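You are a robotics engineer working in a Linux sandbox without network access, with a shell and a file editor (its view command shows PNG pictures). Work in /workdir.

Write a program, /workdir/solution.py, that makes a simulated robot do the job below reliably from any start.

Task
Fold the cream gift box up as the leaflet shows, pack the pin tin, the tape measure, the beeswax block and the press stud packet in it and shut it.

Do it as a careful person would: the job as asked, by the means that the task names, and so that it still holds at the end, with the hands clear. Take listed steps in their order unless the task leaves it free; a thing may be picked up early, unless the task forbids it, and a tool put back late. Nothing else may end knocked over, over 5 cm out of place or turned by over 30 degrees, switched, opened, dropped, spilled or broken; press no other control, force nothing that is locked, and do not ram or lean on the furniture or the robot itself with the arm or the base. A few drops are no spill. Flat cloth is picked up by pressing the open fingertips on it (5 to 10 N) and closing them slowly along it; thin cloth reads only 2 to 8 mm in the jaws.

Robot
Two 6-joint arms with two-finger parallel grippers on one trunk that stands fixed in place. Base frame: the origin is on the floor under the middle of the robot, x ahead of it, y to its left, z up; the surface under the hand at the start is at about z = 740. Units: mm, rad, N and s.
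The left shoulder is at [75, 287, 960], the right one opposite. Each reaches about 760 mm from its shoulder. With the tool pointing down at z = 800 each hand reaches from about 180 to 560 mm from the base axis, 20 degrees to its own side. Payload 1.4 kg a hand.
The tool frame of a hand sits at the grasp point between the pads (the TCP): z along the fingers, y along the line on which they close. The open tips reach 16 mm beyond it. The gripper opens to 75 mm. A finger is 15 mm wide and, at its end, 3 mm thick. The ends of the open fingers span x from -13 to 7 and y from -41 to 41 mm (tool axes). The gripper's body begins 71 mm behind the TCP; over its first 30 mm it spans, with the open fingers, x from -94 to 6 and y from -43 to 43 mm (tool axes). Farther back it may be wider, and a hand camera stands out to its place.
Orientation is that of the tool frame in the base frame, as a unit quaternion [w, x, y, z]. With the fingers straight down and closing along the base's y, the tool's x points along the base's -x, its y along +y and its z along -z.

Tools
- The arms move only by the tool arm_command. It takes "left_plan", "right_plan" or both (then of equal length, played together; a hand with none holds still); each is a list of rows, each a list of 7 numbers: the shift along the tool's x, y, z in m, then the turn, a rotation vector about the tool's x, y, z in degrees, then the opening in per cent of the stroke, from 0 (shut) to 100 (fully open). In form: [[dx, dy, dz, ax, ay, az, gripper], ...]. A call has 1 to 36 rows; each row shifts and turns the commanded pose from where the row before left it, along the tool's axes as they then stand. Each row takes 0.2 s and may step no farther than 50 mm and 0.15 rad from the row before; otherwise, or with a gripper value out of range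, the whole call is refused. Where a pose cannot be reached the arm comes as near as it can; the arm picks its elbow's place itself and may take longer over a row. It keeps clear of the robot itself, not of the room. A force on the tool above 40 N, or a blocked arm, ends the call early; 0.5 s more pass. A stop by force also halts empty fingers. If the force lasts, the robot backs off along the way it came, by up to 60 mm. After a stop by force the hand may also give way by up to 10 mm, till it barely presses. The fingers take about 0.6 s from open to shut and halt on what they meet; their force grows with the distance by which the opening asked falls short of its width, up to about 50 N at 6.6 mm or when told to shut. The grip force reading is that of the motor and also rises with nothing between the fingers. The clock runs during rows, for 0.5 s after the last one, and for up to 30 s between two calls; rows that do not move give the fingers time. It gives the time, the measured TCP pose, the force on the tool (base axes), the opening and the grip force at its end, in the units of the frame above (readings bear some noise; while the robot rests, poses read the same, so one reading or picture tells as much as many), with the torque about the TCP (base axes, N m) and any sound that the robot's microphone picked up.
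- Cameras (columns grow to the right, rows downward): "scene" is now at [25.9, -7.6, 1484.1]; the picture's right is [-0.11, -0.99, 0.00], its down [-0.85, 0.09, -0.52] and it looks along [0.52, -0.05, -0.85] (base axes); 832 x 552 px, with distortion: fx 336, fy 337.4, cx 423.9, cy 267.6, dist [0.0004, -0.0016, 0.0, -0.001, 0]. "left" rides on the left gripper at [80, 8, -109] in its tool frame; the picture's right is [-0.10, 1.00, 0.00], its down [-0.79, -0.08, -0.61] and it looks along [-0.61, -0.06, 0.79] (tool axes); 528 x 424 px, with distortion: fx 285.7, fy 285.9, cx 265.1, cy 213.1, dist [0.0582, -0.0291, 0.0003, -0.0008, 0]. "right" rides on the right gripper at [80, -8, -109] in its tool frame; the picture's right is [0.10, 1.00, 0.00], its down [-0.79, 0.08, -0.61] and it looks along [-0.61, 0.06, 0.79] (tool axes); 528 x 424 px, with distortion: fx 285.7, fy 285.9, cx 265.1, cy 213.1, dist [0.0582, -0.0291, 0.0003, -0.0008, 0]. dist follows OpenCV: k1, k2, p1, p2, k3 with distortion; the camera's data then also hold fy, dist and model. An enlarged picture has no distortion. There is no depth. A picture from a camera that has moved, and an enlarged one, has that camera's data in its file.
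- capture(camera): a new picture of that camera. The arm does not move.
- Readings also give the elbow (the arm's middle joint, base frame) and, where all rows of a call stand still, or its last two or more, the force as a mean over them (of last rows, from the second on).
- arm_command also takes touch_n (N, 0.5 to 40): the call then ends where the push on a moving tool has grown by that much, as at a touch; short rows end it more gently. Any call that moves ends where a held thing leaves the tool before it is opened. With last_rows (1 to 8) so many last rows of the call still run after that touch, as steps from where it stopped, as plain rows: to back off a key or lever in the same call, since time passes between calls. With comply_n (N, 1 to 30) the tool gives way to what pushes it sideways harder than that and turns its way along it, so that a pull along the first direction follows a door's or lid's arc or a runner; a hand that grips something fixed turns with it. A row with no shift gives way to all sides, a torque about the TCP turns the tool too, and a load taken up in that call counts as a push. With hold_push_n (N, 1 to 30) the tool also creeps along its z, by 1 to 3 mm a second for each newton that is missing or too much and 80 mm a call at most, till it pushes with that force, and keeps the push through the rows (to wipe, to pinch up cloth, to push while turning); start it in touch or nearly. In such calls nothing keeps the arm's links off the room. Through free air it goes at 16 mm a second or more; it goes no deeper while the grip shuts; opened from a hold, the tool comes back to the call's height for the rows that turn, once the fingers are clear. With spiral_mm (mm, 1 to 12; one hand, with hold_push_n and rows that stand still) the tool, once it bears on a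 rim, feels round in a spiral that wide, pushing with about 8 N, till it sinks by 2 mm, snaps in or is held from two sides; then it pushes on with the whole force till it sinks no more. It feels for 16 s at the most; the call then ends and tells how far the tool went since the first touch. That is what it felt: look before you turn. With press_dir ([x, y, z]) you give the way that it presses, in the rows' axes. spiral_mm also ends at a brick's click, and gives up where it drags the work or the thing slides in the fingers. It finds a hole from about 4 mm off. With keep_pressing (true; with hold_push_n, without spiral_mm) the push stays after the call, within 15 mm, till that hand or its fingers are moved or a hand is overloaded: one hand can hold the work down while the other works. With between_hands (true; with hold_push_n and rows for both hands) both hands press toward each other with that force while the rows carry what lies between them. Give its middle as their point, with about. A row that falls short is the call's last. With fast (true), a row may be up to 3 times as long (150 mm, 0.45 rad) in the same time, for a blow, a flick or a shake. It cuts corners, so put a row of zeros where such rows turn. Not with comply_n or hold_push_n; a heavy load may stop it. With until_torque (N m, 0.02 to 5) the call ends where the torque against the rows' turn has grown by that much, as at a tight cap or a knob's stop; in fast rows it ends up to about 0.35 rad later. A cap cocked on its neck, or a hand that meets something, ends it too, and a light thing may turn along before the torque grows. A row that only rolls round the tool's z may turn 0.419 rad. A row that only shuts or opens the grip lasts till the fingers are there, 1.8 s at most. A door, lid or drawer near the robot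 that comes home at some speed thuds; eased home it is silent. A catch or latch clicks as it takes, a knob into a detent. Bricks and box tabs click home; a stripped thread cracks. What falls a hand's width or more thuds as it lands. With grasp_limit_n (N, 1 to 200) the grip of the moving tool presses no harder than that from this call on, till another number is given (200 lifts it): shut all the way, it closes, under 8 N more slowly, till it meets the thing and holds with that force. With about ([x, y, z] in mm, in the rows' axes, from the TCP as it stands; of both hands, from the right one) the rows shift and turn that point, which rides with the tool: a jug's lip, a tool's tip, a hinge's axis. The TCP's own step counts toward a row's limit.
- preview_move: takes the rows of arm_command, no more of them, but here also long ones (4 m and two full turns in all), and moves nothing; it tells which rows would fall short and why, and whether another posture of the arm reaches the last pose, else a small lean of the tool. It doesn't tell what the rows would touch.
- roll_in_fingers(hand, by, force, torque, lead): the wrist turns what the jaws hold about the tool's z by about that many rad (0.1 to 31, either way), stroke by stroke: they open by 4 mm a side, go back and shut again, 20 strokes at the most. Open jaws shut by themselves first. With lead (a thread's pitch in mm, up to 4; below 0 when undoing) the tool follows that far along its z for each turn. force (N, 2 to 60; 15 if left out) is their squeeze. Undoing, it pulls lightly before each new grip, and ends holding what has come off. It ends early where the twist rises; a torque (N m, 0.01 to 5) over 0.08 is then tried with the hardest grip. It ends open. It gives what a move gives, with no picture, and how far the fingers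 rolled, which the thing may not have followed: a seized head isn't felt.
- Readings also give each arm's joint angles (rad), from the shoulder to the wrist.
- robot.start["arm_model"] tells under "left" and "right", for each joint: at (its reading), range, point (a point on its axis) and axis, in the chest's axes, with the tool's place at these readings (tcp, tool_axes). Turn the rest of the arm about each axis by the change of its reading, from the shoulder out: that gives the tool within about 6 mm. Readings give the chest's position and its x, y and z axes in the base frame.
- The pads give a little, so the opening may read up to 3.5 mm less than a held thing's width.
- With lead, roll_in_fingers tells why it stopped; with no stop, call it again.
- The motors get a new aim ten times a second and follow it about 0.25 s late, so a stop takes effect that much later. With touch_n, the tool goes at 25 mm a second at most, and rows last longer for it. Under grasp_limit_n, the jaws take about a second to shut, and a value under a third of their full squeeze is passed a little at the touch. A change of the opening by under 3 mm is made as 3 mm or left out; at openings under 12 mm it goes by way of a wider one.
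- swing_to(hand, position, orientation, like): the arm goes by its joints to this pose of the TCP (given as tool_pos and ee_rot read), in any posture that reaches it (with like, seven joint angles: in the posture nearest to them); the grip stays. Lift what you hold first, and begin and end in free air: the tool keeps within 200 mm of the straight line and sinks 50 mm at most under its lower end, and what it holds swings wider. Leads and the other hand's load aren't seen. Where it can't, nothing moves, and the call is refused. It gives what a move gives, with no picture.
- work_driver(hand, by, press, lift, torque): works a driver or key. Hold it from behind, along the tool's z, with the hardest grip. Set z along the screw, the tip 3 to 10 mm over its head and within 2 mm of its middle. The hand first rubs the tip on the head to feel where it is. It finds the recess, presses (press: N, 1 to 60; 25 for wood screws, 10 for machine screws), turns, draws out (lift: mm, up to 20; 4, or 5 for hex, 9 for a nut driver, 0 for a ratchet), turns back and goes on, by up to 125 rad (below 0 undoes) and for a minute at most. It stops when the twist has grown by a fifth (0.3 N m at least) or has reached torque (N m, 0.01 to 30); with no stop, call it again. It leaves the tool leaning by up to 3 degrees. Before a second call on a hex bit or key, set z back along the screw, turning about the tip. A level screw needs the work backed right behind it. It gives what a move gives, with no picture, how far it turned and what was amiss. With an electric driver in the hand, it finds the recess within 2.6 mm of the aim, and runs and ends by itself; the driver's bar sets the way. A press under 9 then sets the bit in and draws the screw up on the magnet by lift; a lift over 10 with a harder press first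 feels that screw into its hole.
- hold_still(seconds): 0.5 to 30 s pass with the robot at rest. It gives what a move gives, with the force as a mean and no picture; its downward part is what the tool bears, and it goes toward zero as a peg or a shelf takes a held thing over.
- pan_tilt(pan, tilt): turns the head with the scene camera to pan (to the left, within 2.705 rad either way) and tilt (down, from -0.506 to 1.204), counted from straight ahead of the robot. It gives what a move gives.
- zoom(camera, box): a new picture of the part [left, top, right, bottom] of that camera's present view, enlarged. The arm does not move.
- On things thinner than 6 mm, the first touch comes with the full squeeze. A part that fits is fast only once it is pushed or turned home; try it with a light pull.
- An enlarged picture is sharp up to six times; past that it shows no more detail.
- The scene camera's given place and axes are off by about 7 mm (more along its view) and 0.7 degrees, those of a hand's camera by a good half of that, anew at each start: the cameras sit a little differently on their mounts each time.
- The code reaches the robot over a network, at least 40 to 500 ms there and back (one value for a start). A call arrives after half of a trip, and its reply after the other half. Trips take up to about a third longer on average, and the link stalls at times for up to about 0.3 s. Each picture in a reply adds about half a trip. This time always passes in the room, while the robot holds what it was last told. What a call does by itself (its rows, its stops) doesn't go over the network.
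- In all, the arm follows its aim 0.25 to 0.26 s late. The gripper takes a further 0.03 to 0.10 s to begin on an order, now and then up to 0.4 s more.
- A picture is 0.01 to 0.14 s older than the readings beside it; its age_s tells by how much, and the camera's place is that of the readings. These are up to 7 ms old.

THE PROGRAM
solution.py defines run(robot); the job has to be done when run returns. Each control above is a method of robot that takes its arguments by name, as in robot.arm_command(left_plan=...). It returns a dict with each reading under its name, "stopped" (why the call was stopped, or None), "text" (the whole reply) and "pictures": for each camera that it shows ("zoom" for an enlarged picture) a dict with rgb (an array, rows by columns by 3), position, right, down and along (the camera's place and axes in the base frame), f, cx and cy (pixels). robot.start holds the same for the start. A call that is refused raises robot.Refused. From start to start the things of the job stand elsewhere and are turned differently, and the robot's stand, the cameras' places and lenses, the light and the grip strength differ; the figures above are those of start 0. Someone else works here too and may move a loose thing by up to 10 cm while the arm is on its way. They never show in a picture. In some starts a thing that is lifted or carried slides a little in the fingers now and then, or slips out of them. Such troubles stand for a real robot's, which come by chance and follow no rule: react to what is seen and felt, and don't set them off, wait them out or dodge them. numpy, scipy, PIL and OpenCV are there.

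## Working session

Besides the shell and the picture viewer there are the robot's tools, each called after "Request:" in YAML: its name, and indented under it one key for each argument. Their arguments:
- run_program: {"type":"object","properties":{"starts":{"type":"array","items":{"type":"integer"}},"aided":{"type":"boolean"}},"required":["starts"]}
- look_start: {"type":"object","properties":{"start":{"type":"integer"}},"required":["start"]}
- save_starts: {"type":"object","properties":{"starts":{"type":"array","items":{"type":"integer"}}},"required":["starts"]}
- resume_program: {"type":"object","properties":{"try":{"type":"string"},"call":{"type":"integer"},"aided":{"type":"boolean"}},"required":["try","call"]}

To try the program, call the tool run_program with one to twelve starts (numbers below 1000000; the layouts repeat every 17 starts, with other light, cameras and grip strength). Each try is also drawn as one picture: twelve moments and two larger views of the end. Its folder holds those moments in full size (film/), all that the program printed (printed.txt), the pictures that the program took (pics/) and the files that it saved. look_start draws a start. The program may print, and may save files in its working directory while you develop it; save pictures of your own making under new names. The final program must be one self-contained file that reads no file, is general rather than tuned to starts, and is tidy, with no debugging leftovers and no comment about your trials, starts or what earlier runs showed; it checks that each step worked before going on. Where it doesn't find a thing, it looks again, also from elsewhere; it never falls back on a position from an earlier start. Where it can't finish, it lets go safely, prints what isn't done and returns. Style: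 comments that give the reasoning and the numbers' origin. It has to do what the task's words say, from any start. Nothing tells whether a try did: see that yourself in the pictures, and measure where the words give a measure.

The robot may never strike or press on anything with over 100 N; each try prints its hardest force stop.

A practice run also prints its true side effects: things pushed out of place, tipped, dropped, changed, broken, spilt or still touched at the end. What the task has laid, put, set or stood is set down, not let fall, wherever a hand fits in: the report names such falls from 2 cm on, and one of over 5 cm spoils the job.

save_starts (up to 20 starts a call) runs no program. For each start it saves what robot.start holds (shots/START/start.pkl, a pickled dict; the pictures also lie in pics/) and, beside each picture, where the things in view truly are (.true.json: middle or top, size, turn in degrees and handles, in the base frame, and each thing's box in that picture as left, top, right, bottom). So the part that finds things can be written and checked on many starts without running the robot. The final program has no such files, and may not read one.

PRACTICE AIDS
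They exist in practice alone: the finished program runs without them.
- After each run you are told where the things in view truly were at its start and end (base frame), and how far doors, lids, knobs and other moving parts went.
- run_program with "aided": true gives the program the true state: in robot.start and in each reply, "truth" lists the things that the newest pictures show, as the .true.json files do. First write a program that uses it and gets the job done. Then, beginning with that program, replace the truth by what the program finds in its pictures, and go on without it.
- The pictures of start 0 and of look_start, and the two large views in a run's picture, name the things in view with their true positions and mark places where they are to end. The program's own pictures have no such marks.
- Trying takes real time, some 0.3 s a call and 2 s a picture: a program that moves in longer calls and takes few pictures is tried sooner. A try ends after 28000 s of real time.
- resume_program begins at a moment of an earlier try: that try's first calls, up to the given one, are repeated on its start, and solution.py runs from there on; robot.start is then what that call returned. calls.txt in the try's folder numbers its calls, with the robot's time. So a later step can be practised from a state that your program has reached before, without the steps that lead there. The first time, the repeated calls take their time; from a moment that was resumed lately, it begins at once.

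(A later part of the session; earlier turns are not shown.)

```bash
cd /workdir; ls; ls dev; wc -l dev/*.py; cat dev/b.sh
```

```text
dev
log.pkl
m1.png
m2.png
pics
runs
shots
solution.py
start0
a3.py
a4.py
a5.py
a6.py
a7.py
a8.py
b.sh
coll.py
dbg.py
dry.py
e1.py
e10.py
e11.py
e12.py
e13.py
e2.py
e3.py
e4.py
e5.py
e6.py
e7.py
e8.py
e9.py
geo.py
lib0.py
mont.py
p1_base.py
p2_model.py
t0.py
topview.py
vis0.py
x1.py
   22 dev/a3.py
   11 dev/a4.py
   30 dev/a5.py
   36 dev/a6.py
   22 dev/a7.py
   13 dev/a8.py
   42 dev/coll.py
  100 dev/dbg.py
   20 dev/dry.py
   27 dev/e1.py
    6 dev/e10.py
   38 dev/e11.py
    8 dev/e12.py
   19 dev/e13.py
   20 dev/e2.py
   22 dev/e3.py
   20 dev/e4.py
   25 dev/e5.py
   39 dev/e6.py
   40 dev/e7.py
   18 dev/e8.py
   19 dev/e9.py
   14 dev/geo.py
   98 dev/lib0.py
   13 dev/mont.py
  225 dev/p1_base.py
  274 dev/p2_model.py
   37 dev/t0.py
   26 dev/topview.py
   43 dev/vis0.py
   83 dev/x1.py
 1410 total
#!/bin/bash
# b.sh exp [state.pkl]
cd /workdir; (cat dev/p1_base.py dev/p2_model.py dev/dbg.py dev/x1.py; [ -n "$2" ] && echo "BLOB='$(base64 -w0 $2)'"; cat dev/$1.py) > solution.py; python3 -c "import ast;ast.parse(open('/workdir/solution.py').read())"
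```

```bash
cd /workdir; cat dev/p1_base.py dev/p2_model.py
```

```text
from collections import namedtuple

import cv2
import numpy as np
from scipy.spatial.transform import Rotation

X, Y, Z = np.eye(3)
SIDES = ("left", "right")
DOWN = np.diag([-1.0, 1.0, -1.0])       # fingers straight down, camera toward the robot
TIP = np.array([0.0, 0.0, 16.0])        # middle of the fingers' ends in the tool frame
TABLE_Z = 740.0


class Trouble(Exception):
    """A step did not work and could not be put right."""


def unit(v):
    return np.asarray(v, float) / np.linalg.norm(v)


def turn(vector):
    """Rotation matrix of a rotation vector in rad."""
    return cv2.Rodrigues(np.asarray(vector, float))[0]


def rot(axis, degrees):
    return turn(unit(axis) * np.radians(degrees))


def rotvec(matrix):
    return Rotation.from_matrix(matrix).as_rotvec()


def from_quat(q):
    return Rotation.from_quat([q[1], q[2], q[3], q[0]]).as_matrix()


def heading(degrees):
    return np.array([np.cos(np.radians(degrees)), np.sin(np.radians(degrees)), 0.0])


def tool(yaw, lean=0.0, toward=None):
    """Fingers down with their slanted side facing `yaw`, then leant so that the tips lead to `toward`."""
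    return rot(np.cross(heading(yaw if toward is None else toward), Z), lean) @ rot(Z, yaw) @ DOWN


# ---------------------------------------------------------------- arms

# A way point: where the fingertips truly go, the opening in mm and the force that they exert there.
Way = namedtuple("Way", "p R grip push", defaults=(None, None, None))

JOINTS = [0, 1, 3, 4, 5, 6]             # the third of the seven listed joints is fixed
# Dry friction keeps each joint this far (rad) behind its command, and the gears have this much play.
DEAD_BAND = np.array([0.006, 0.024, 0.016, 0.015, 0.014, 0.012])
BACKLASH = np.array([0.003, 0.001, 0.0008, 0.001, 0.0025, 0.001])
STIFFNESS = np.array([80.0, 80.0, 80.0, 10.0, 10.0, 10.0])      # N m / rad


class Arm:
    """Kinematics of one arm, and the command that its joints hold."""

    def __init__(self, start, side):
        model = start["arm_model"][side]
        chest = np.array(start["chest position"])
        self.side = side
        self.q0 = np.array(model["at"])[JOINTS]
        self.limits = np.array(model["range"])[JOINTS]
        self.points = np.array(model["point"])[JOINTS] + chest
        self.axes = np.array([unit(a) for a in np.array(model["axis"])[JOINTS]])
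        self.R0 = Rotation.from_matrix(np.array(model["tool_axes"]).T).as_matrix()
        self.tip0 = np.array(model["tcp"]) + chest + self.R0 @ TIP
        self.offset = np.zeros(6)       # true joint angles less the read ones, found from pictures
        self.lead = np.array([-DEAD_BAND, DEAD_BAND])   # command less reading, going down and going up
        self.grip = start[side + "_width"]
        self.read(start)
        self.reset()

    def read(self, reply):
        q = np.array(reply[self.side + "_joint angles"])[JOINTS]
        # The tool's place is given more finely than the angles, so it refines them.
        p, R, J, _ = self.fk(q)
        miss = np.array(reply[self.side + "_tool_pos"]) + R @ TIP - p
        self.q = q + J[:3].T @ np.linalg.solve(J[:3] @ J[:3].T + 1e4 * np.eye(3), miss)
        self.width = reply[self.side + "_width"]
        self.force = np.array(reply[self.side + "_contact_force"])

    def reset(self):
        """Take the measured pose as the commanded one, as the robot does after a stop."""
        self.command = self.q.copy()
        self.aim = self.q.copy()        # the reading that is wanted, plus what the push adds
        self.drag = np.zeros(6)         # -1 .. 1: the way in which each joint last went
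        self.way = Way(*self.pose(), self.grip, np.zeros(3))

    def fk(self, q):
        """Fingertips' place, tool axes, Jacobian and joint places."""
        R, t, points, axes = np.eye(3), np.zeros(3), [], []
        for point, axis, angle in zip(self.points, self.axes, q - self.q0):
            points.append(R @ point + t)
            axes.append(R @ axis)
            step = turn(axis * angle)
            t = t + R @ (point - step @ point)
            R = R @ step
        p, points, axes = R @ self.tip0 + t, np.array(points), np.array(axes)
        return p, R @ self.R0, np.vstack([np.cross(axes, p - points).T, axes.T]), points

    def ik(self, p, R, q):
        """Joint angles for a pose, from q on, or None."""
        weight = np.array([1, 1, 1, 200, 200, 200.0])
        for _ in range(40):
            p1, R1, J, _ = self.fk(q)
            miss = np.r_[p - p1, cv2.Rodrigues(R @ R1.T)[0].ravel()] * weight
            if np.abs(miss).max() < 0.02:
                return q
            J = J * weight[:, None]
            step = np.linalg.solve(J.T @ J + 25 * np.eye(6), J.T @ miss)
            q = q + step * min(1.0, 0.4 / np.abs(step).max())
        return None

    def true_q(self, offset=None):
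        return self.q + (self.offset if offset is None else offset) - BACKLASH * self.drag

    def pose(self):
        """Where the fingertips truly are."""
        return self.fk(self.true_q())[:2]

    def steps(self, ways, speed, spin):
        """The way points cut into rows of at most `speed` mm and `spin` rad."""
        rows, a = [], self.way
        for way in ways:
            b = Way(*(old if new is None else new for old, new in zip(a, way)))
            d = rotvec(a.R.T @ b.R)
            n = int(np.ceil(max(np.linalg.norm(b.p - a.p) / speed, np.linalg.norm(d) / spin,
                                np.linalg.norm(b.push - a.push) / 5.0, 1.0)))
            rows += [Way(a.p + (b.p - a.p) * k, a.R @ turn(d * k), b.grip, a.push + (b.push - a.push) * k)
                     for k in np.arange(1, n + 1) / n]
            a = b
        return rows

    def commands(self, rows):
        """For each row (command, aim, drag): the command leads the wanted angles by the dead band."""
        out, aim, drag, q = [], self.aim, self.drag, self.aim + self.offset
        for way in rows:
            q = self.ik(way.p, way.R, q)
            if q is None:
                raise Trouble(f"the {self.side} hand cannot reach {np.round(way.p)}")
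            new = q - self.offset + self.fk(q)[2][:3].T @ way.push / 1000 / STIFFNESS
            drag = np.clip(drag + (new - aim) / 0.002, -1, 1)
            aim = new
            lead = np.abs(drag) * np.where(drag > 0, self.lead[1], self.lead[0])
            command = aim + lead + BACKLASH * drag
            if np.any(command < self.limits[:, 0]) or np.any(command > self.limits[:, 1]):
                raise Trouble(f"the {self.side} arm would pass a joint's end at {np.round(way.p)}")
            out.append((command, aim, drag))
        return out

    def row(self, q_from, q_to, grip):
        (p0, R0), (p1, R1) = self.fk(q_from)[:2], self.fk(q_to)[:2]
        shift = R0.T @ (p1 - R1 @ TIP - p0 + R0 @ TIP) / 1000
        opening = np.clip(grip / 0.75, 0, 100)
        return [float(x) for x in (*shift, *np.degrees(rotvec(R0.T @ R1)), opening)]


def row_share(row):
    """A row's size as a share of the largest allowed one (50 mm, 0.15 rad, less a margin)."""
    return max(np.linalg.norm(row[:3]) / 0.048, np.linalg.norm(row[3:6]) / 8.3)


class Rig:
    """Moves both hands along way points."""

    def __init__(self, robot):
        self.robot = robot
        self.arms = {side: Arm(robot.start, side) for side in SIDES}
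        self.reply = robot.start

    def note(self, reply):
        self.reply = reply
        for arm in self.arms.values():
            arm.read(reply)
        return reply

    def move(self, speed=30.0, spin=0.12, rest=1, **ways):
        tracks = {side: self.arms[side].steps(w, speed, spin) for side, w in ways.items()}
        count = max(map(len, tracks.values())) + rest
        tracks = {side: t + t[-1:] * (count - len(t)) for side, t in tracks.items()}
        plans = {side: self.arms[side].commands(t) for side, t in tracks.items()}
        rows = {side: [] for side in tracks}
        last = {side: self.arms[side].command for side in tracks}
        for i in range(count):
            # Where joints turn round, the command jumps across their dead bands: split such rows.
            parts = int(max(row_share(self.arms[s].row(last[s], plans[s][i][0], 0)) for s in tracks)) + 1
            for side in tracks:
                qs = np.linspace(last[side], plans[side][i][0], parts + 1)
                rows[side] += [self.arms[side].row(a, b, tracks[side][i].grip) for a, b in zip(qs, qs[1:])]
                last[side] = qs[-1]
        for side in tracks:
            arm = self.arms[side]
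            arm.command, arm.aim, arm.drag = plans[side][-1]
            arm.way, arm.grip = tracks[side][-1], tracks[side][-1].grip
        for i in range(0, len(rows[side]), 36):
            reply = self.note(self.robot.arm_command(**{s + "_plan": r[i:i + 36] for s, r in rows.items()}))
            if reply["stopped"] or "out of reach" in reply["text"]:
                for side in tracks:
                    self.arms[side].reset()
                raise Trouble(reply["stopped"] or [k for k in reply["text"].split("\n") if "out of reach" in k][0])

    def settle(self, *sides, within=1.0, tries=3):
        """In free air: learn the dead bands from what is left over, till the tips are where they should be."""
        for _ in range(tries):
            late = [s for s in sides
                    if np.linalg.norm(self.arms[s].pose()[0] - self.arms[s].way.p) > within]
            if not late:
                return
            for arm in (self.arms[s] for s in late):
                left_over = arm.aim - (arm.q - BACKLASH * arm.drag)
                for j in np.flatnonzero(np.abs(left_over) > 0.001):
                    if abs(arm.drag[j]) == 1:
                        k = int(arm.drag[j] > 0)
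                        arm.lead[k, j] += 0.8 * left_over[j]
                    if left_over[j] * arm.drag[j] > 0 or abs(left_over[j]) > 0.003:
                        arm.drag[j] = np.sign(left_over[j])
                arm.lead = np.clip(arm.lead, [-2 * DEAD_BAND, 0.3 * DEAD_BAND], [-0.3 * DEAD_BAND, 2 * DEAD_BAND])
            self.move(rest=1, **{s: [Way(None)] for s in late})


# ---------------------------------------------------------------- the box

def mirrored(half):
    return half + [(-u, v) for u, v in half[::-1]]


def blank_panels():
    """name: (parent, a point on the crease, the way the panel extends from it, outline), measured on the flat blank.

    u runs across the box, away from the robot; v runs from the lid to the front wall.
    """
    panels = {
        "base": (None, None, None, mirrored([(96, 79.6), (96, -79.6)])),
        "front": ("base", (0, 79.6), (0, 1), mirrored([(96, 134.6), (96, 79.6)])),
        "rim": ("front", (0, 134.6), (0, 1), mirrored([(93, 139.4), (93, 134.6)])),
        "inner": ("rim", (0, 139.4), (0, 1), mirrored([(35.5, 192.5), (37, 194.3), (68.5, 194.3), (70, 192.5),
                                                       (90.5, 192.5), (93, 139.4)])),
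        "back": ("base", (0, -79.6), (0, -1), mirrored([(96, -79.6), (96, -134.6)])),
        "lid": ("back", (0, -134.6), (0, -1), mirrored([(92.4, -134.6), (92.4, -286)])),
        "flap": ("lid", (0, -286), (0, -1), mirrored([(88, -286), (76, -333.5)])),
    }
    ear = [(97.5, 77.3), (97.5, 136.3), (139.5, 136.3), (149.5, 116.5), (149.5, 77.3)]
    wing = [(92.4, -138.5), (102, -140.5), (111, -146), (121, -157), (130, -171), (140, -191), (140, -263),
            (92.4, -281)]
    for name, s in (("far", 1), ("near", -1)):
        panels[name] = ("base", (96 * s, 0), (s, 0), [(u * s, v) for u, v in
                                                     ((96, 77.3), (151, 77.3), (151, -77.3), (96, -77.3))])
        for end, t in (("front", 1), ("back", -1)):
            panels[f"{name} {end} ear"] = (name, (0, 77.3 * t), (0, t), [(u * s, v * t) for u, v in ear])
        panels[name + " wing"] = ("lid", (92.4 * s, 0), (s, 0), [(u * s, v) for u, v in wing])
    return panels


PANELS = blank_panels()
CREASES = [name for name in PANELS if name != "base"]
CARD = 1.6      # thickness, mm


def edge_samples(step=4.0):
    """Points along all panels' edges on the flat blank: place, direction, outward normal, panel's index."""
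    out = []
    for index, (_, _, _, outline) in enumerate(PANELS.values()):
        corners = np.c_[np.array(outline, float), np.zeros(len(outline))]
        sense = np.sign(np.cross(corners, np.roll(corners, -1, 0))[:, 2].sum())
        for a, b in zip(corners, np.roll(corners, -1, 0)):
            length, along = np.linalg.norm(b - a), unit(b - a)
            out += [(a + along * s, along, np.cross(along, Z) * sense, index)
                    for s in np.arange(3.0, length - 2.9, step)]
    return [np.array(column) for column in zip(*out)]


EDGE_POINT, EDGE_ALONG, EDGE_OUT, EDGE_PANEL = edge_samples()


def panel_frames(place, angles):
    """Rotation and shift that carry each panel from the flat blank into the room."""
    frames = {"base": (turn(Z * place[2]), np.array([place[0], place[1], TABLE_Z + CARD / 2]))}
    for name, angle in zip(CREASES, angles):
        parent, point, way, _ = PANELS[name]
        (R, t), point = frames[parent], np.array([*point, 0.0])
        step = turn(np.array([way[1], -way[0], 0.0]) * angle)
        frames[name] = (R @ step, t + R @ (point - step @ point))
    return frames


# ---------------------------------------------------------------- pictures

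class View:
    """A picture with its lens, and the place and axes (columns: right, down, along) given for its camera."""

    def __init__(self, picture, camera):
        self.camera, self.rgb = camera, picture["rgb"]
        self.f = np.array([picture["f"], picture.get("fy", picture["f"])])
        self.centre = np.array([picture["cx"], picture["cy"]])
        self.dist = np.array(picture.get("dist", np.zeros(5)))
        self.p = np.array(picture["position"], float)
        self.R = Rotation.from_matrix(np.c_[picture["right"], picture["down"], picture["along"]]).as_matrix()

    def pixels(self, points):
        """Pixels of points given in the camera's axes."""
        x, y = np.moveaxis(points[..., :2] / np.maximum(points[..., 2:], 1.0), -1, 0)
        k1, k2, p1, p2, _ = self.dist
        r2 = np.minimum(x * x + y * y, 2.0)     # the lens model holds only inside the picture
        g = 1 + k1 * r2 + k2 * r2 * r2
        return self.centre + self.f * np.stack([x * g + 2 * p1 * x * y + p2 * (r2 + 2 * x * x),
                                                y * g + 2 * p2 * x * y + p1 * (r2 + 2 * y * y)], -1)

    def inside(self, px, margin=3):
        size = np.array(self.rgb.shape[1::-1])
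        return np.all((px > margin) & (px < size - 1 - margin), -1)


def sample(image, px):
    px = px.astype(np.float32)
    return cv2.remap(image, px[..., 0], px[..., 1], cv2.INTER_LINEAR, borderMode=cv2.BORDER_REPLICATE)


# The estimate's parts: joint offsets and camera mounts (shift, turn), the box's x, y and turn, its creases,
# and what a single picture's camera pose is off by beyond that.
OFFSET = {"left": slice(0, 6), "right": slice(6, 12)}
MOUNT = {"left": slice(12, 18), "right": slice(18, 24), "scene": slice(24, 30)}
PLACE, FOLDS, JITTER = slice(30, 33), slice(33, 33 + len(CREASES)), slice(33 + len(CREASES), 39 + len(CREASES))
APEX = np.array([[6.3, -39.0, 15.0], [6.3, 39.0, 15.0]])    # the open fingers' ends as the hand camera sees them


class Estimate:
    """An iterated Kalman filter over the robot's errors and the box's state, fed with edges in pictures."""

    def __init__(self, rig):
        self.rig = rig
        self.x, spread = np.zeros(JITTER.stop), np.full(JITTER.stop, 1e-4)
        for side in SIDES:
            spread[OFFSET[side]] = [0.02, 0.03, 0.03, 0.05, 0.04, 0.05]
            spread[MOUNT[side]] = [4, 4, 4, 0.006, 0.006, 0.006]
        spread[MOUNT["scene"]] = [6, 6, 9, 0.011, 0.011, 0.011]
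        self.P = np.diag(spread ** 2)

    def forget(self, part, spread, value=None):
        self.P[part, :] = self.P[:, part] = 0
        index = np.arange(len(self.x))[part]
        self.P[index, index] = np.square(spread)
        if value is not None:
            self.x[part] = value

    def camera_pose(self, view, x=None):
        x = self.x if x is None else x
        p, R, mount = view.p, view.R, x[MOUNT[view.camera]]
        p, R = p + R @ mount[:3], R @ turn(mount[3:])
        if view.camera in SIDES:
            arm = self.rig.arms[view.camera]
            (p0, R0), (p1, R1) = arm.fk(arm.q)[:2], arm.fk(arm.true_q(x[OFFSET[view.camera]]))[:2]
            step = turn(x[JITTER][3:]) @ R1 @ R0.T
            p, R = p1 + x[JITTER][:3] + step @ (p - p0), step @ R
        return p, R

    def edge_points(self, x, chosen, lift):
        frames = panel_frames(x[PLACE], x[FOLDS])
        R, t = (np.array([f[k] for f in frames.values()])[EDGE_PANEL[chosen]] for k in (0, 1))
        return np.einsum("nij,nj->ni", R, EDGE_POINT[chosen] + lift) + t

    def update(self, residual, parts, x, noise, robust=True):
        """Gauss-Newton on the prior and robustly weighted residuals; gives the new state and its covariance."""
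        index = np.concatenate([np.arange(len(x))[part] for part in parts])
        information = np.linalg.inv(self.P)
        for _ in range(2):
            e = residual(x)
            J = np.zeros((len(e), len(x)))
            for i in index:
                nudged = x.copy()
                nudged[i] += 1e-4
                J[:, i] = (residual(nudged) - e) / 1e-4
            step = np.zeros(len(x))
            for _ in range(4):
                w = 1 / (1 + robust * ((e + J @ step) / noise) ** 2) ** 2 / noise ** 2
                H = J.T @ (w[:, None] * J) + information
                step = -np.linalg.solve(H, J.T @ (w * e) + information @ (x - self.x))
            x = x + step
        return x, np.linalg.inv(H)

    def accept(self, x, P):
        self.x, self.P = x, (P + P.T) / 2
        for side, arm in self.rig.arms.items():
            # The arm stays where it is, so its way point moves with the new offsets.
            q = arm.ik(arm.way.p, arm.way.R, arm.aim + arm.offset)
            p, R = arm.fk(q - arm.offset + x[OFFSET[side]])[:2]
            arm.offset, arm.way = x[OFFSET[side]].copy(), arm.way._replace(p=p, R=R)

    def see_fingertips(self, view):
        """The open fingers' ends in a hand's picture tell where its camera sits."""
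        arm = self.rig.arms[view.camera]
        p, R = arm.fk(arm.q)[:2]
        points = (p + (APEX - TIP) @ R.T - view.p) @ view.R

        def predict(x):
            mount = x[MOUNT[view.camera]]
            return view.pixels((points - mount[:3]) @ turn(mount[3:]))

        found = [finger_apex(view.rgb.max(2).astype(np.float32), px) for px in predict(self.x)]
        if any(px is None for px in found):
            return False
        self.accept(*self.update(lambda x: (predict(x) - found).ravel(), [MOUNT[view.camera]], self.x, 1.0, False))
        return True

    def see_outline(self, view, reach=24):
        """Fit the card's outline against the blue table; gives the number of edge points that agree."""
        self.forget(JITTER, [0.8] * 3 + [0.003] * 3, 0.0)
        rgb = cv2.GaussianBlur(view.rgb.astype(np.float32), (0, 0), 0.7)
        light = rgb.sum(2) + 20
        warm, red = (rgb[..., 0] - rgb[..., 2]) / light, rgb[..., 0].copy()
        parts = [MOUNT[view.camera], PLACE, FOLDS]
        if view.camera in SIDES:
            parts += [OFFSET[view.camera], JITTER]
        x = self.x
        for span in [s for s in (48, 24, 12, 6, 4) if s <= reach]:
            chosen, lift, px, normal = self.silhouette(view, x)
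            t = np.arange(-span - 3, span + 3.1, 0.5)
            line = px[:, None] + normal[:, None] * t[:, None]
            w, l, r = (sample(image, line) for image in (warm, light, red))
            # Card inside, table outside; a much darker outside is a finger.
            step = (r[:, 5:-7] - r[:, 7:-5]) * ((w[:, :-12] > 0.02) & (w[:, 12:] < -0.04)
                                                & (l[:, 12:] > 0.3 * l[:, :-12]))
            k, i = step[:, 1:-1].argmax(1) + 1, np.arange(len(px))
            bend = np.minimum(-1e-3, step[i, k - 1] - 2 * step[i, k] + step[i, k + 1])
            target = px + normal * (t[6:-6][k] + 0.25 * (step[i, k - 1] - step[i, k + 1]) / bend)[:, None]
            good = step[i, k] > 8
            if good.sum() < 20:
                return 0
            chosen, lift, target, normal = chosen[good], lift[good], target[good], normal[good]

            def residual(x):
                p, R = self.camera_pose(view, x)
                return ((view.pixels((self.edge_points(x, chosen, lift) - p) @ R) - target) * normal).sum(1)

            x, P = self.update(residual, parts, x, span / 4)
        self.accept(x, P)
        self.fitted = target, residual(x)
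        return int((np.abs(residual(x)) < 1.5).sum())

    def silhouette(self, view, x):
        """The edge samples on the box's outline in a picture: indices, lift to the card's face, pixels, normals."""
        p, R = self.camera_pose(view, x)
        frames = panel_frames(x[PLACE], x[FOLDS])
        every = np.arange(len(EDGE_POINT))
        point = self.edge_points(x, every, 0.0)
        along, out, up = (self.edge_points(x, every, d) - point for d in (EDGE_ALONG, EDGE_OUT, Z))
        across = np.cross(point - p, along)
        across *= (np.sign((across * out).sum(1)) / np.linalg.norm(across, axis=1))[:, None]
        clear = ~hidden(frames, p, point + 2.5 * across, beyond=True)
        lift = np.sign((across * up).sum(1))[:, None] * Z * CARD / 2
        local = (self.edge_points(x, every, lift) - p) @ R
        px = view.pixels(local)
        tangent = view.pixels(local + along @ R) - px
        normal = np.c_[tangent[:, 1], -tangent[:, 0]] / (np.linalg.norm(tangent, axis=1)[:, None] + 1e-9)
        normal *= np.sign(((view.pixels(local + across @ R) - px) * normal).sum(1))[:, None]
        keep = clear & (local[:, 2] > 30) & view.inside(px)
        return every[keep], lift[keep], px[keep], normal[keep]


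def hidden(frames, eye, points, beyond=False):
    """Which sight lines meet a panel before their point (with `beyond`: anywhere)."""
    met = np.zeros(len(points), bool)
    for name, (R, t) in frames.items():
        a, d = (eye - t) @ R, (points - eye) @ R
        share = -a[2] / np.where(np.abs(d[:, 2]) < 1e-6, 1e-6, d[:, 2])
        u, v = (a[:2] + share[:, None] * d[:, :2]).T
        inside, outline = np.zeros(len(points), bool), PANELS[name][3]
        for (u0, v0), (u1, v1) in zip(outline, outline[1:] + outline[:1]):
            if v0 != v1:
                inside ^= ((v0 > v) != (v1 > v)) & (u < u0 + (v - v0) * (u1 - u0) / (v1 - v0))
        met |= inside & (share > 0) & (beyond | (share < 1 - 1.5 / np.linalg.norm(d, axis=1)))
    return met


def finger_apex(bright, guess):
    """The topmost point of the dark finger near a pixel, or None where the background is dark too."""
    x0, y0 = int(guess[0]) - 30, int(guess[1]) - 30
    patch = bright[y0:y0 + 75, x0:x0 + 61]
    dark = (patch < np.percentile(patch[55:], 10) * 1.5 + 12).astype(np.uint8)
    labels = cv2.connectedComponents(dark)[1]
    if not dark[-3:].any():
        return None
    ys, xs = np.nonzero(labels == np.bincount(labels[-3:][dark[-3:] > 0]).argmax())
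    top = ys.min()
    ends = xs[ys < top + 4]
    if not 4 <= top <= 60 or np.ptp(ends) > 12 or not 2 <= ends.mean() <= 58:
        return None
    middle = round(ends.mean())
    column = patch[top - 4:top + 6, middle - 1:middle + 2].mean(1)
    high, low = column[0], column[-2:].mean()
    if high < 1.6 * low:
        return None
    return np.array([x0 + ends.mean(), y0 + top - 4.5 + np.clip((column - low) / (high - low), 0, 1).sum()])
```

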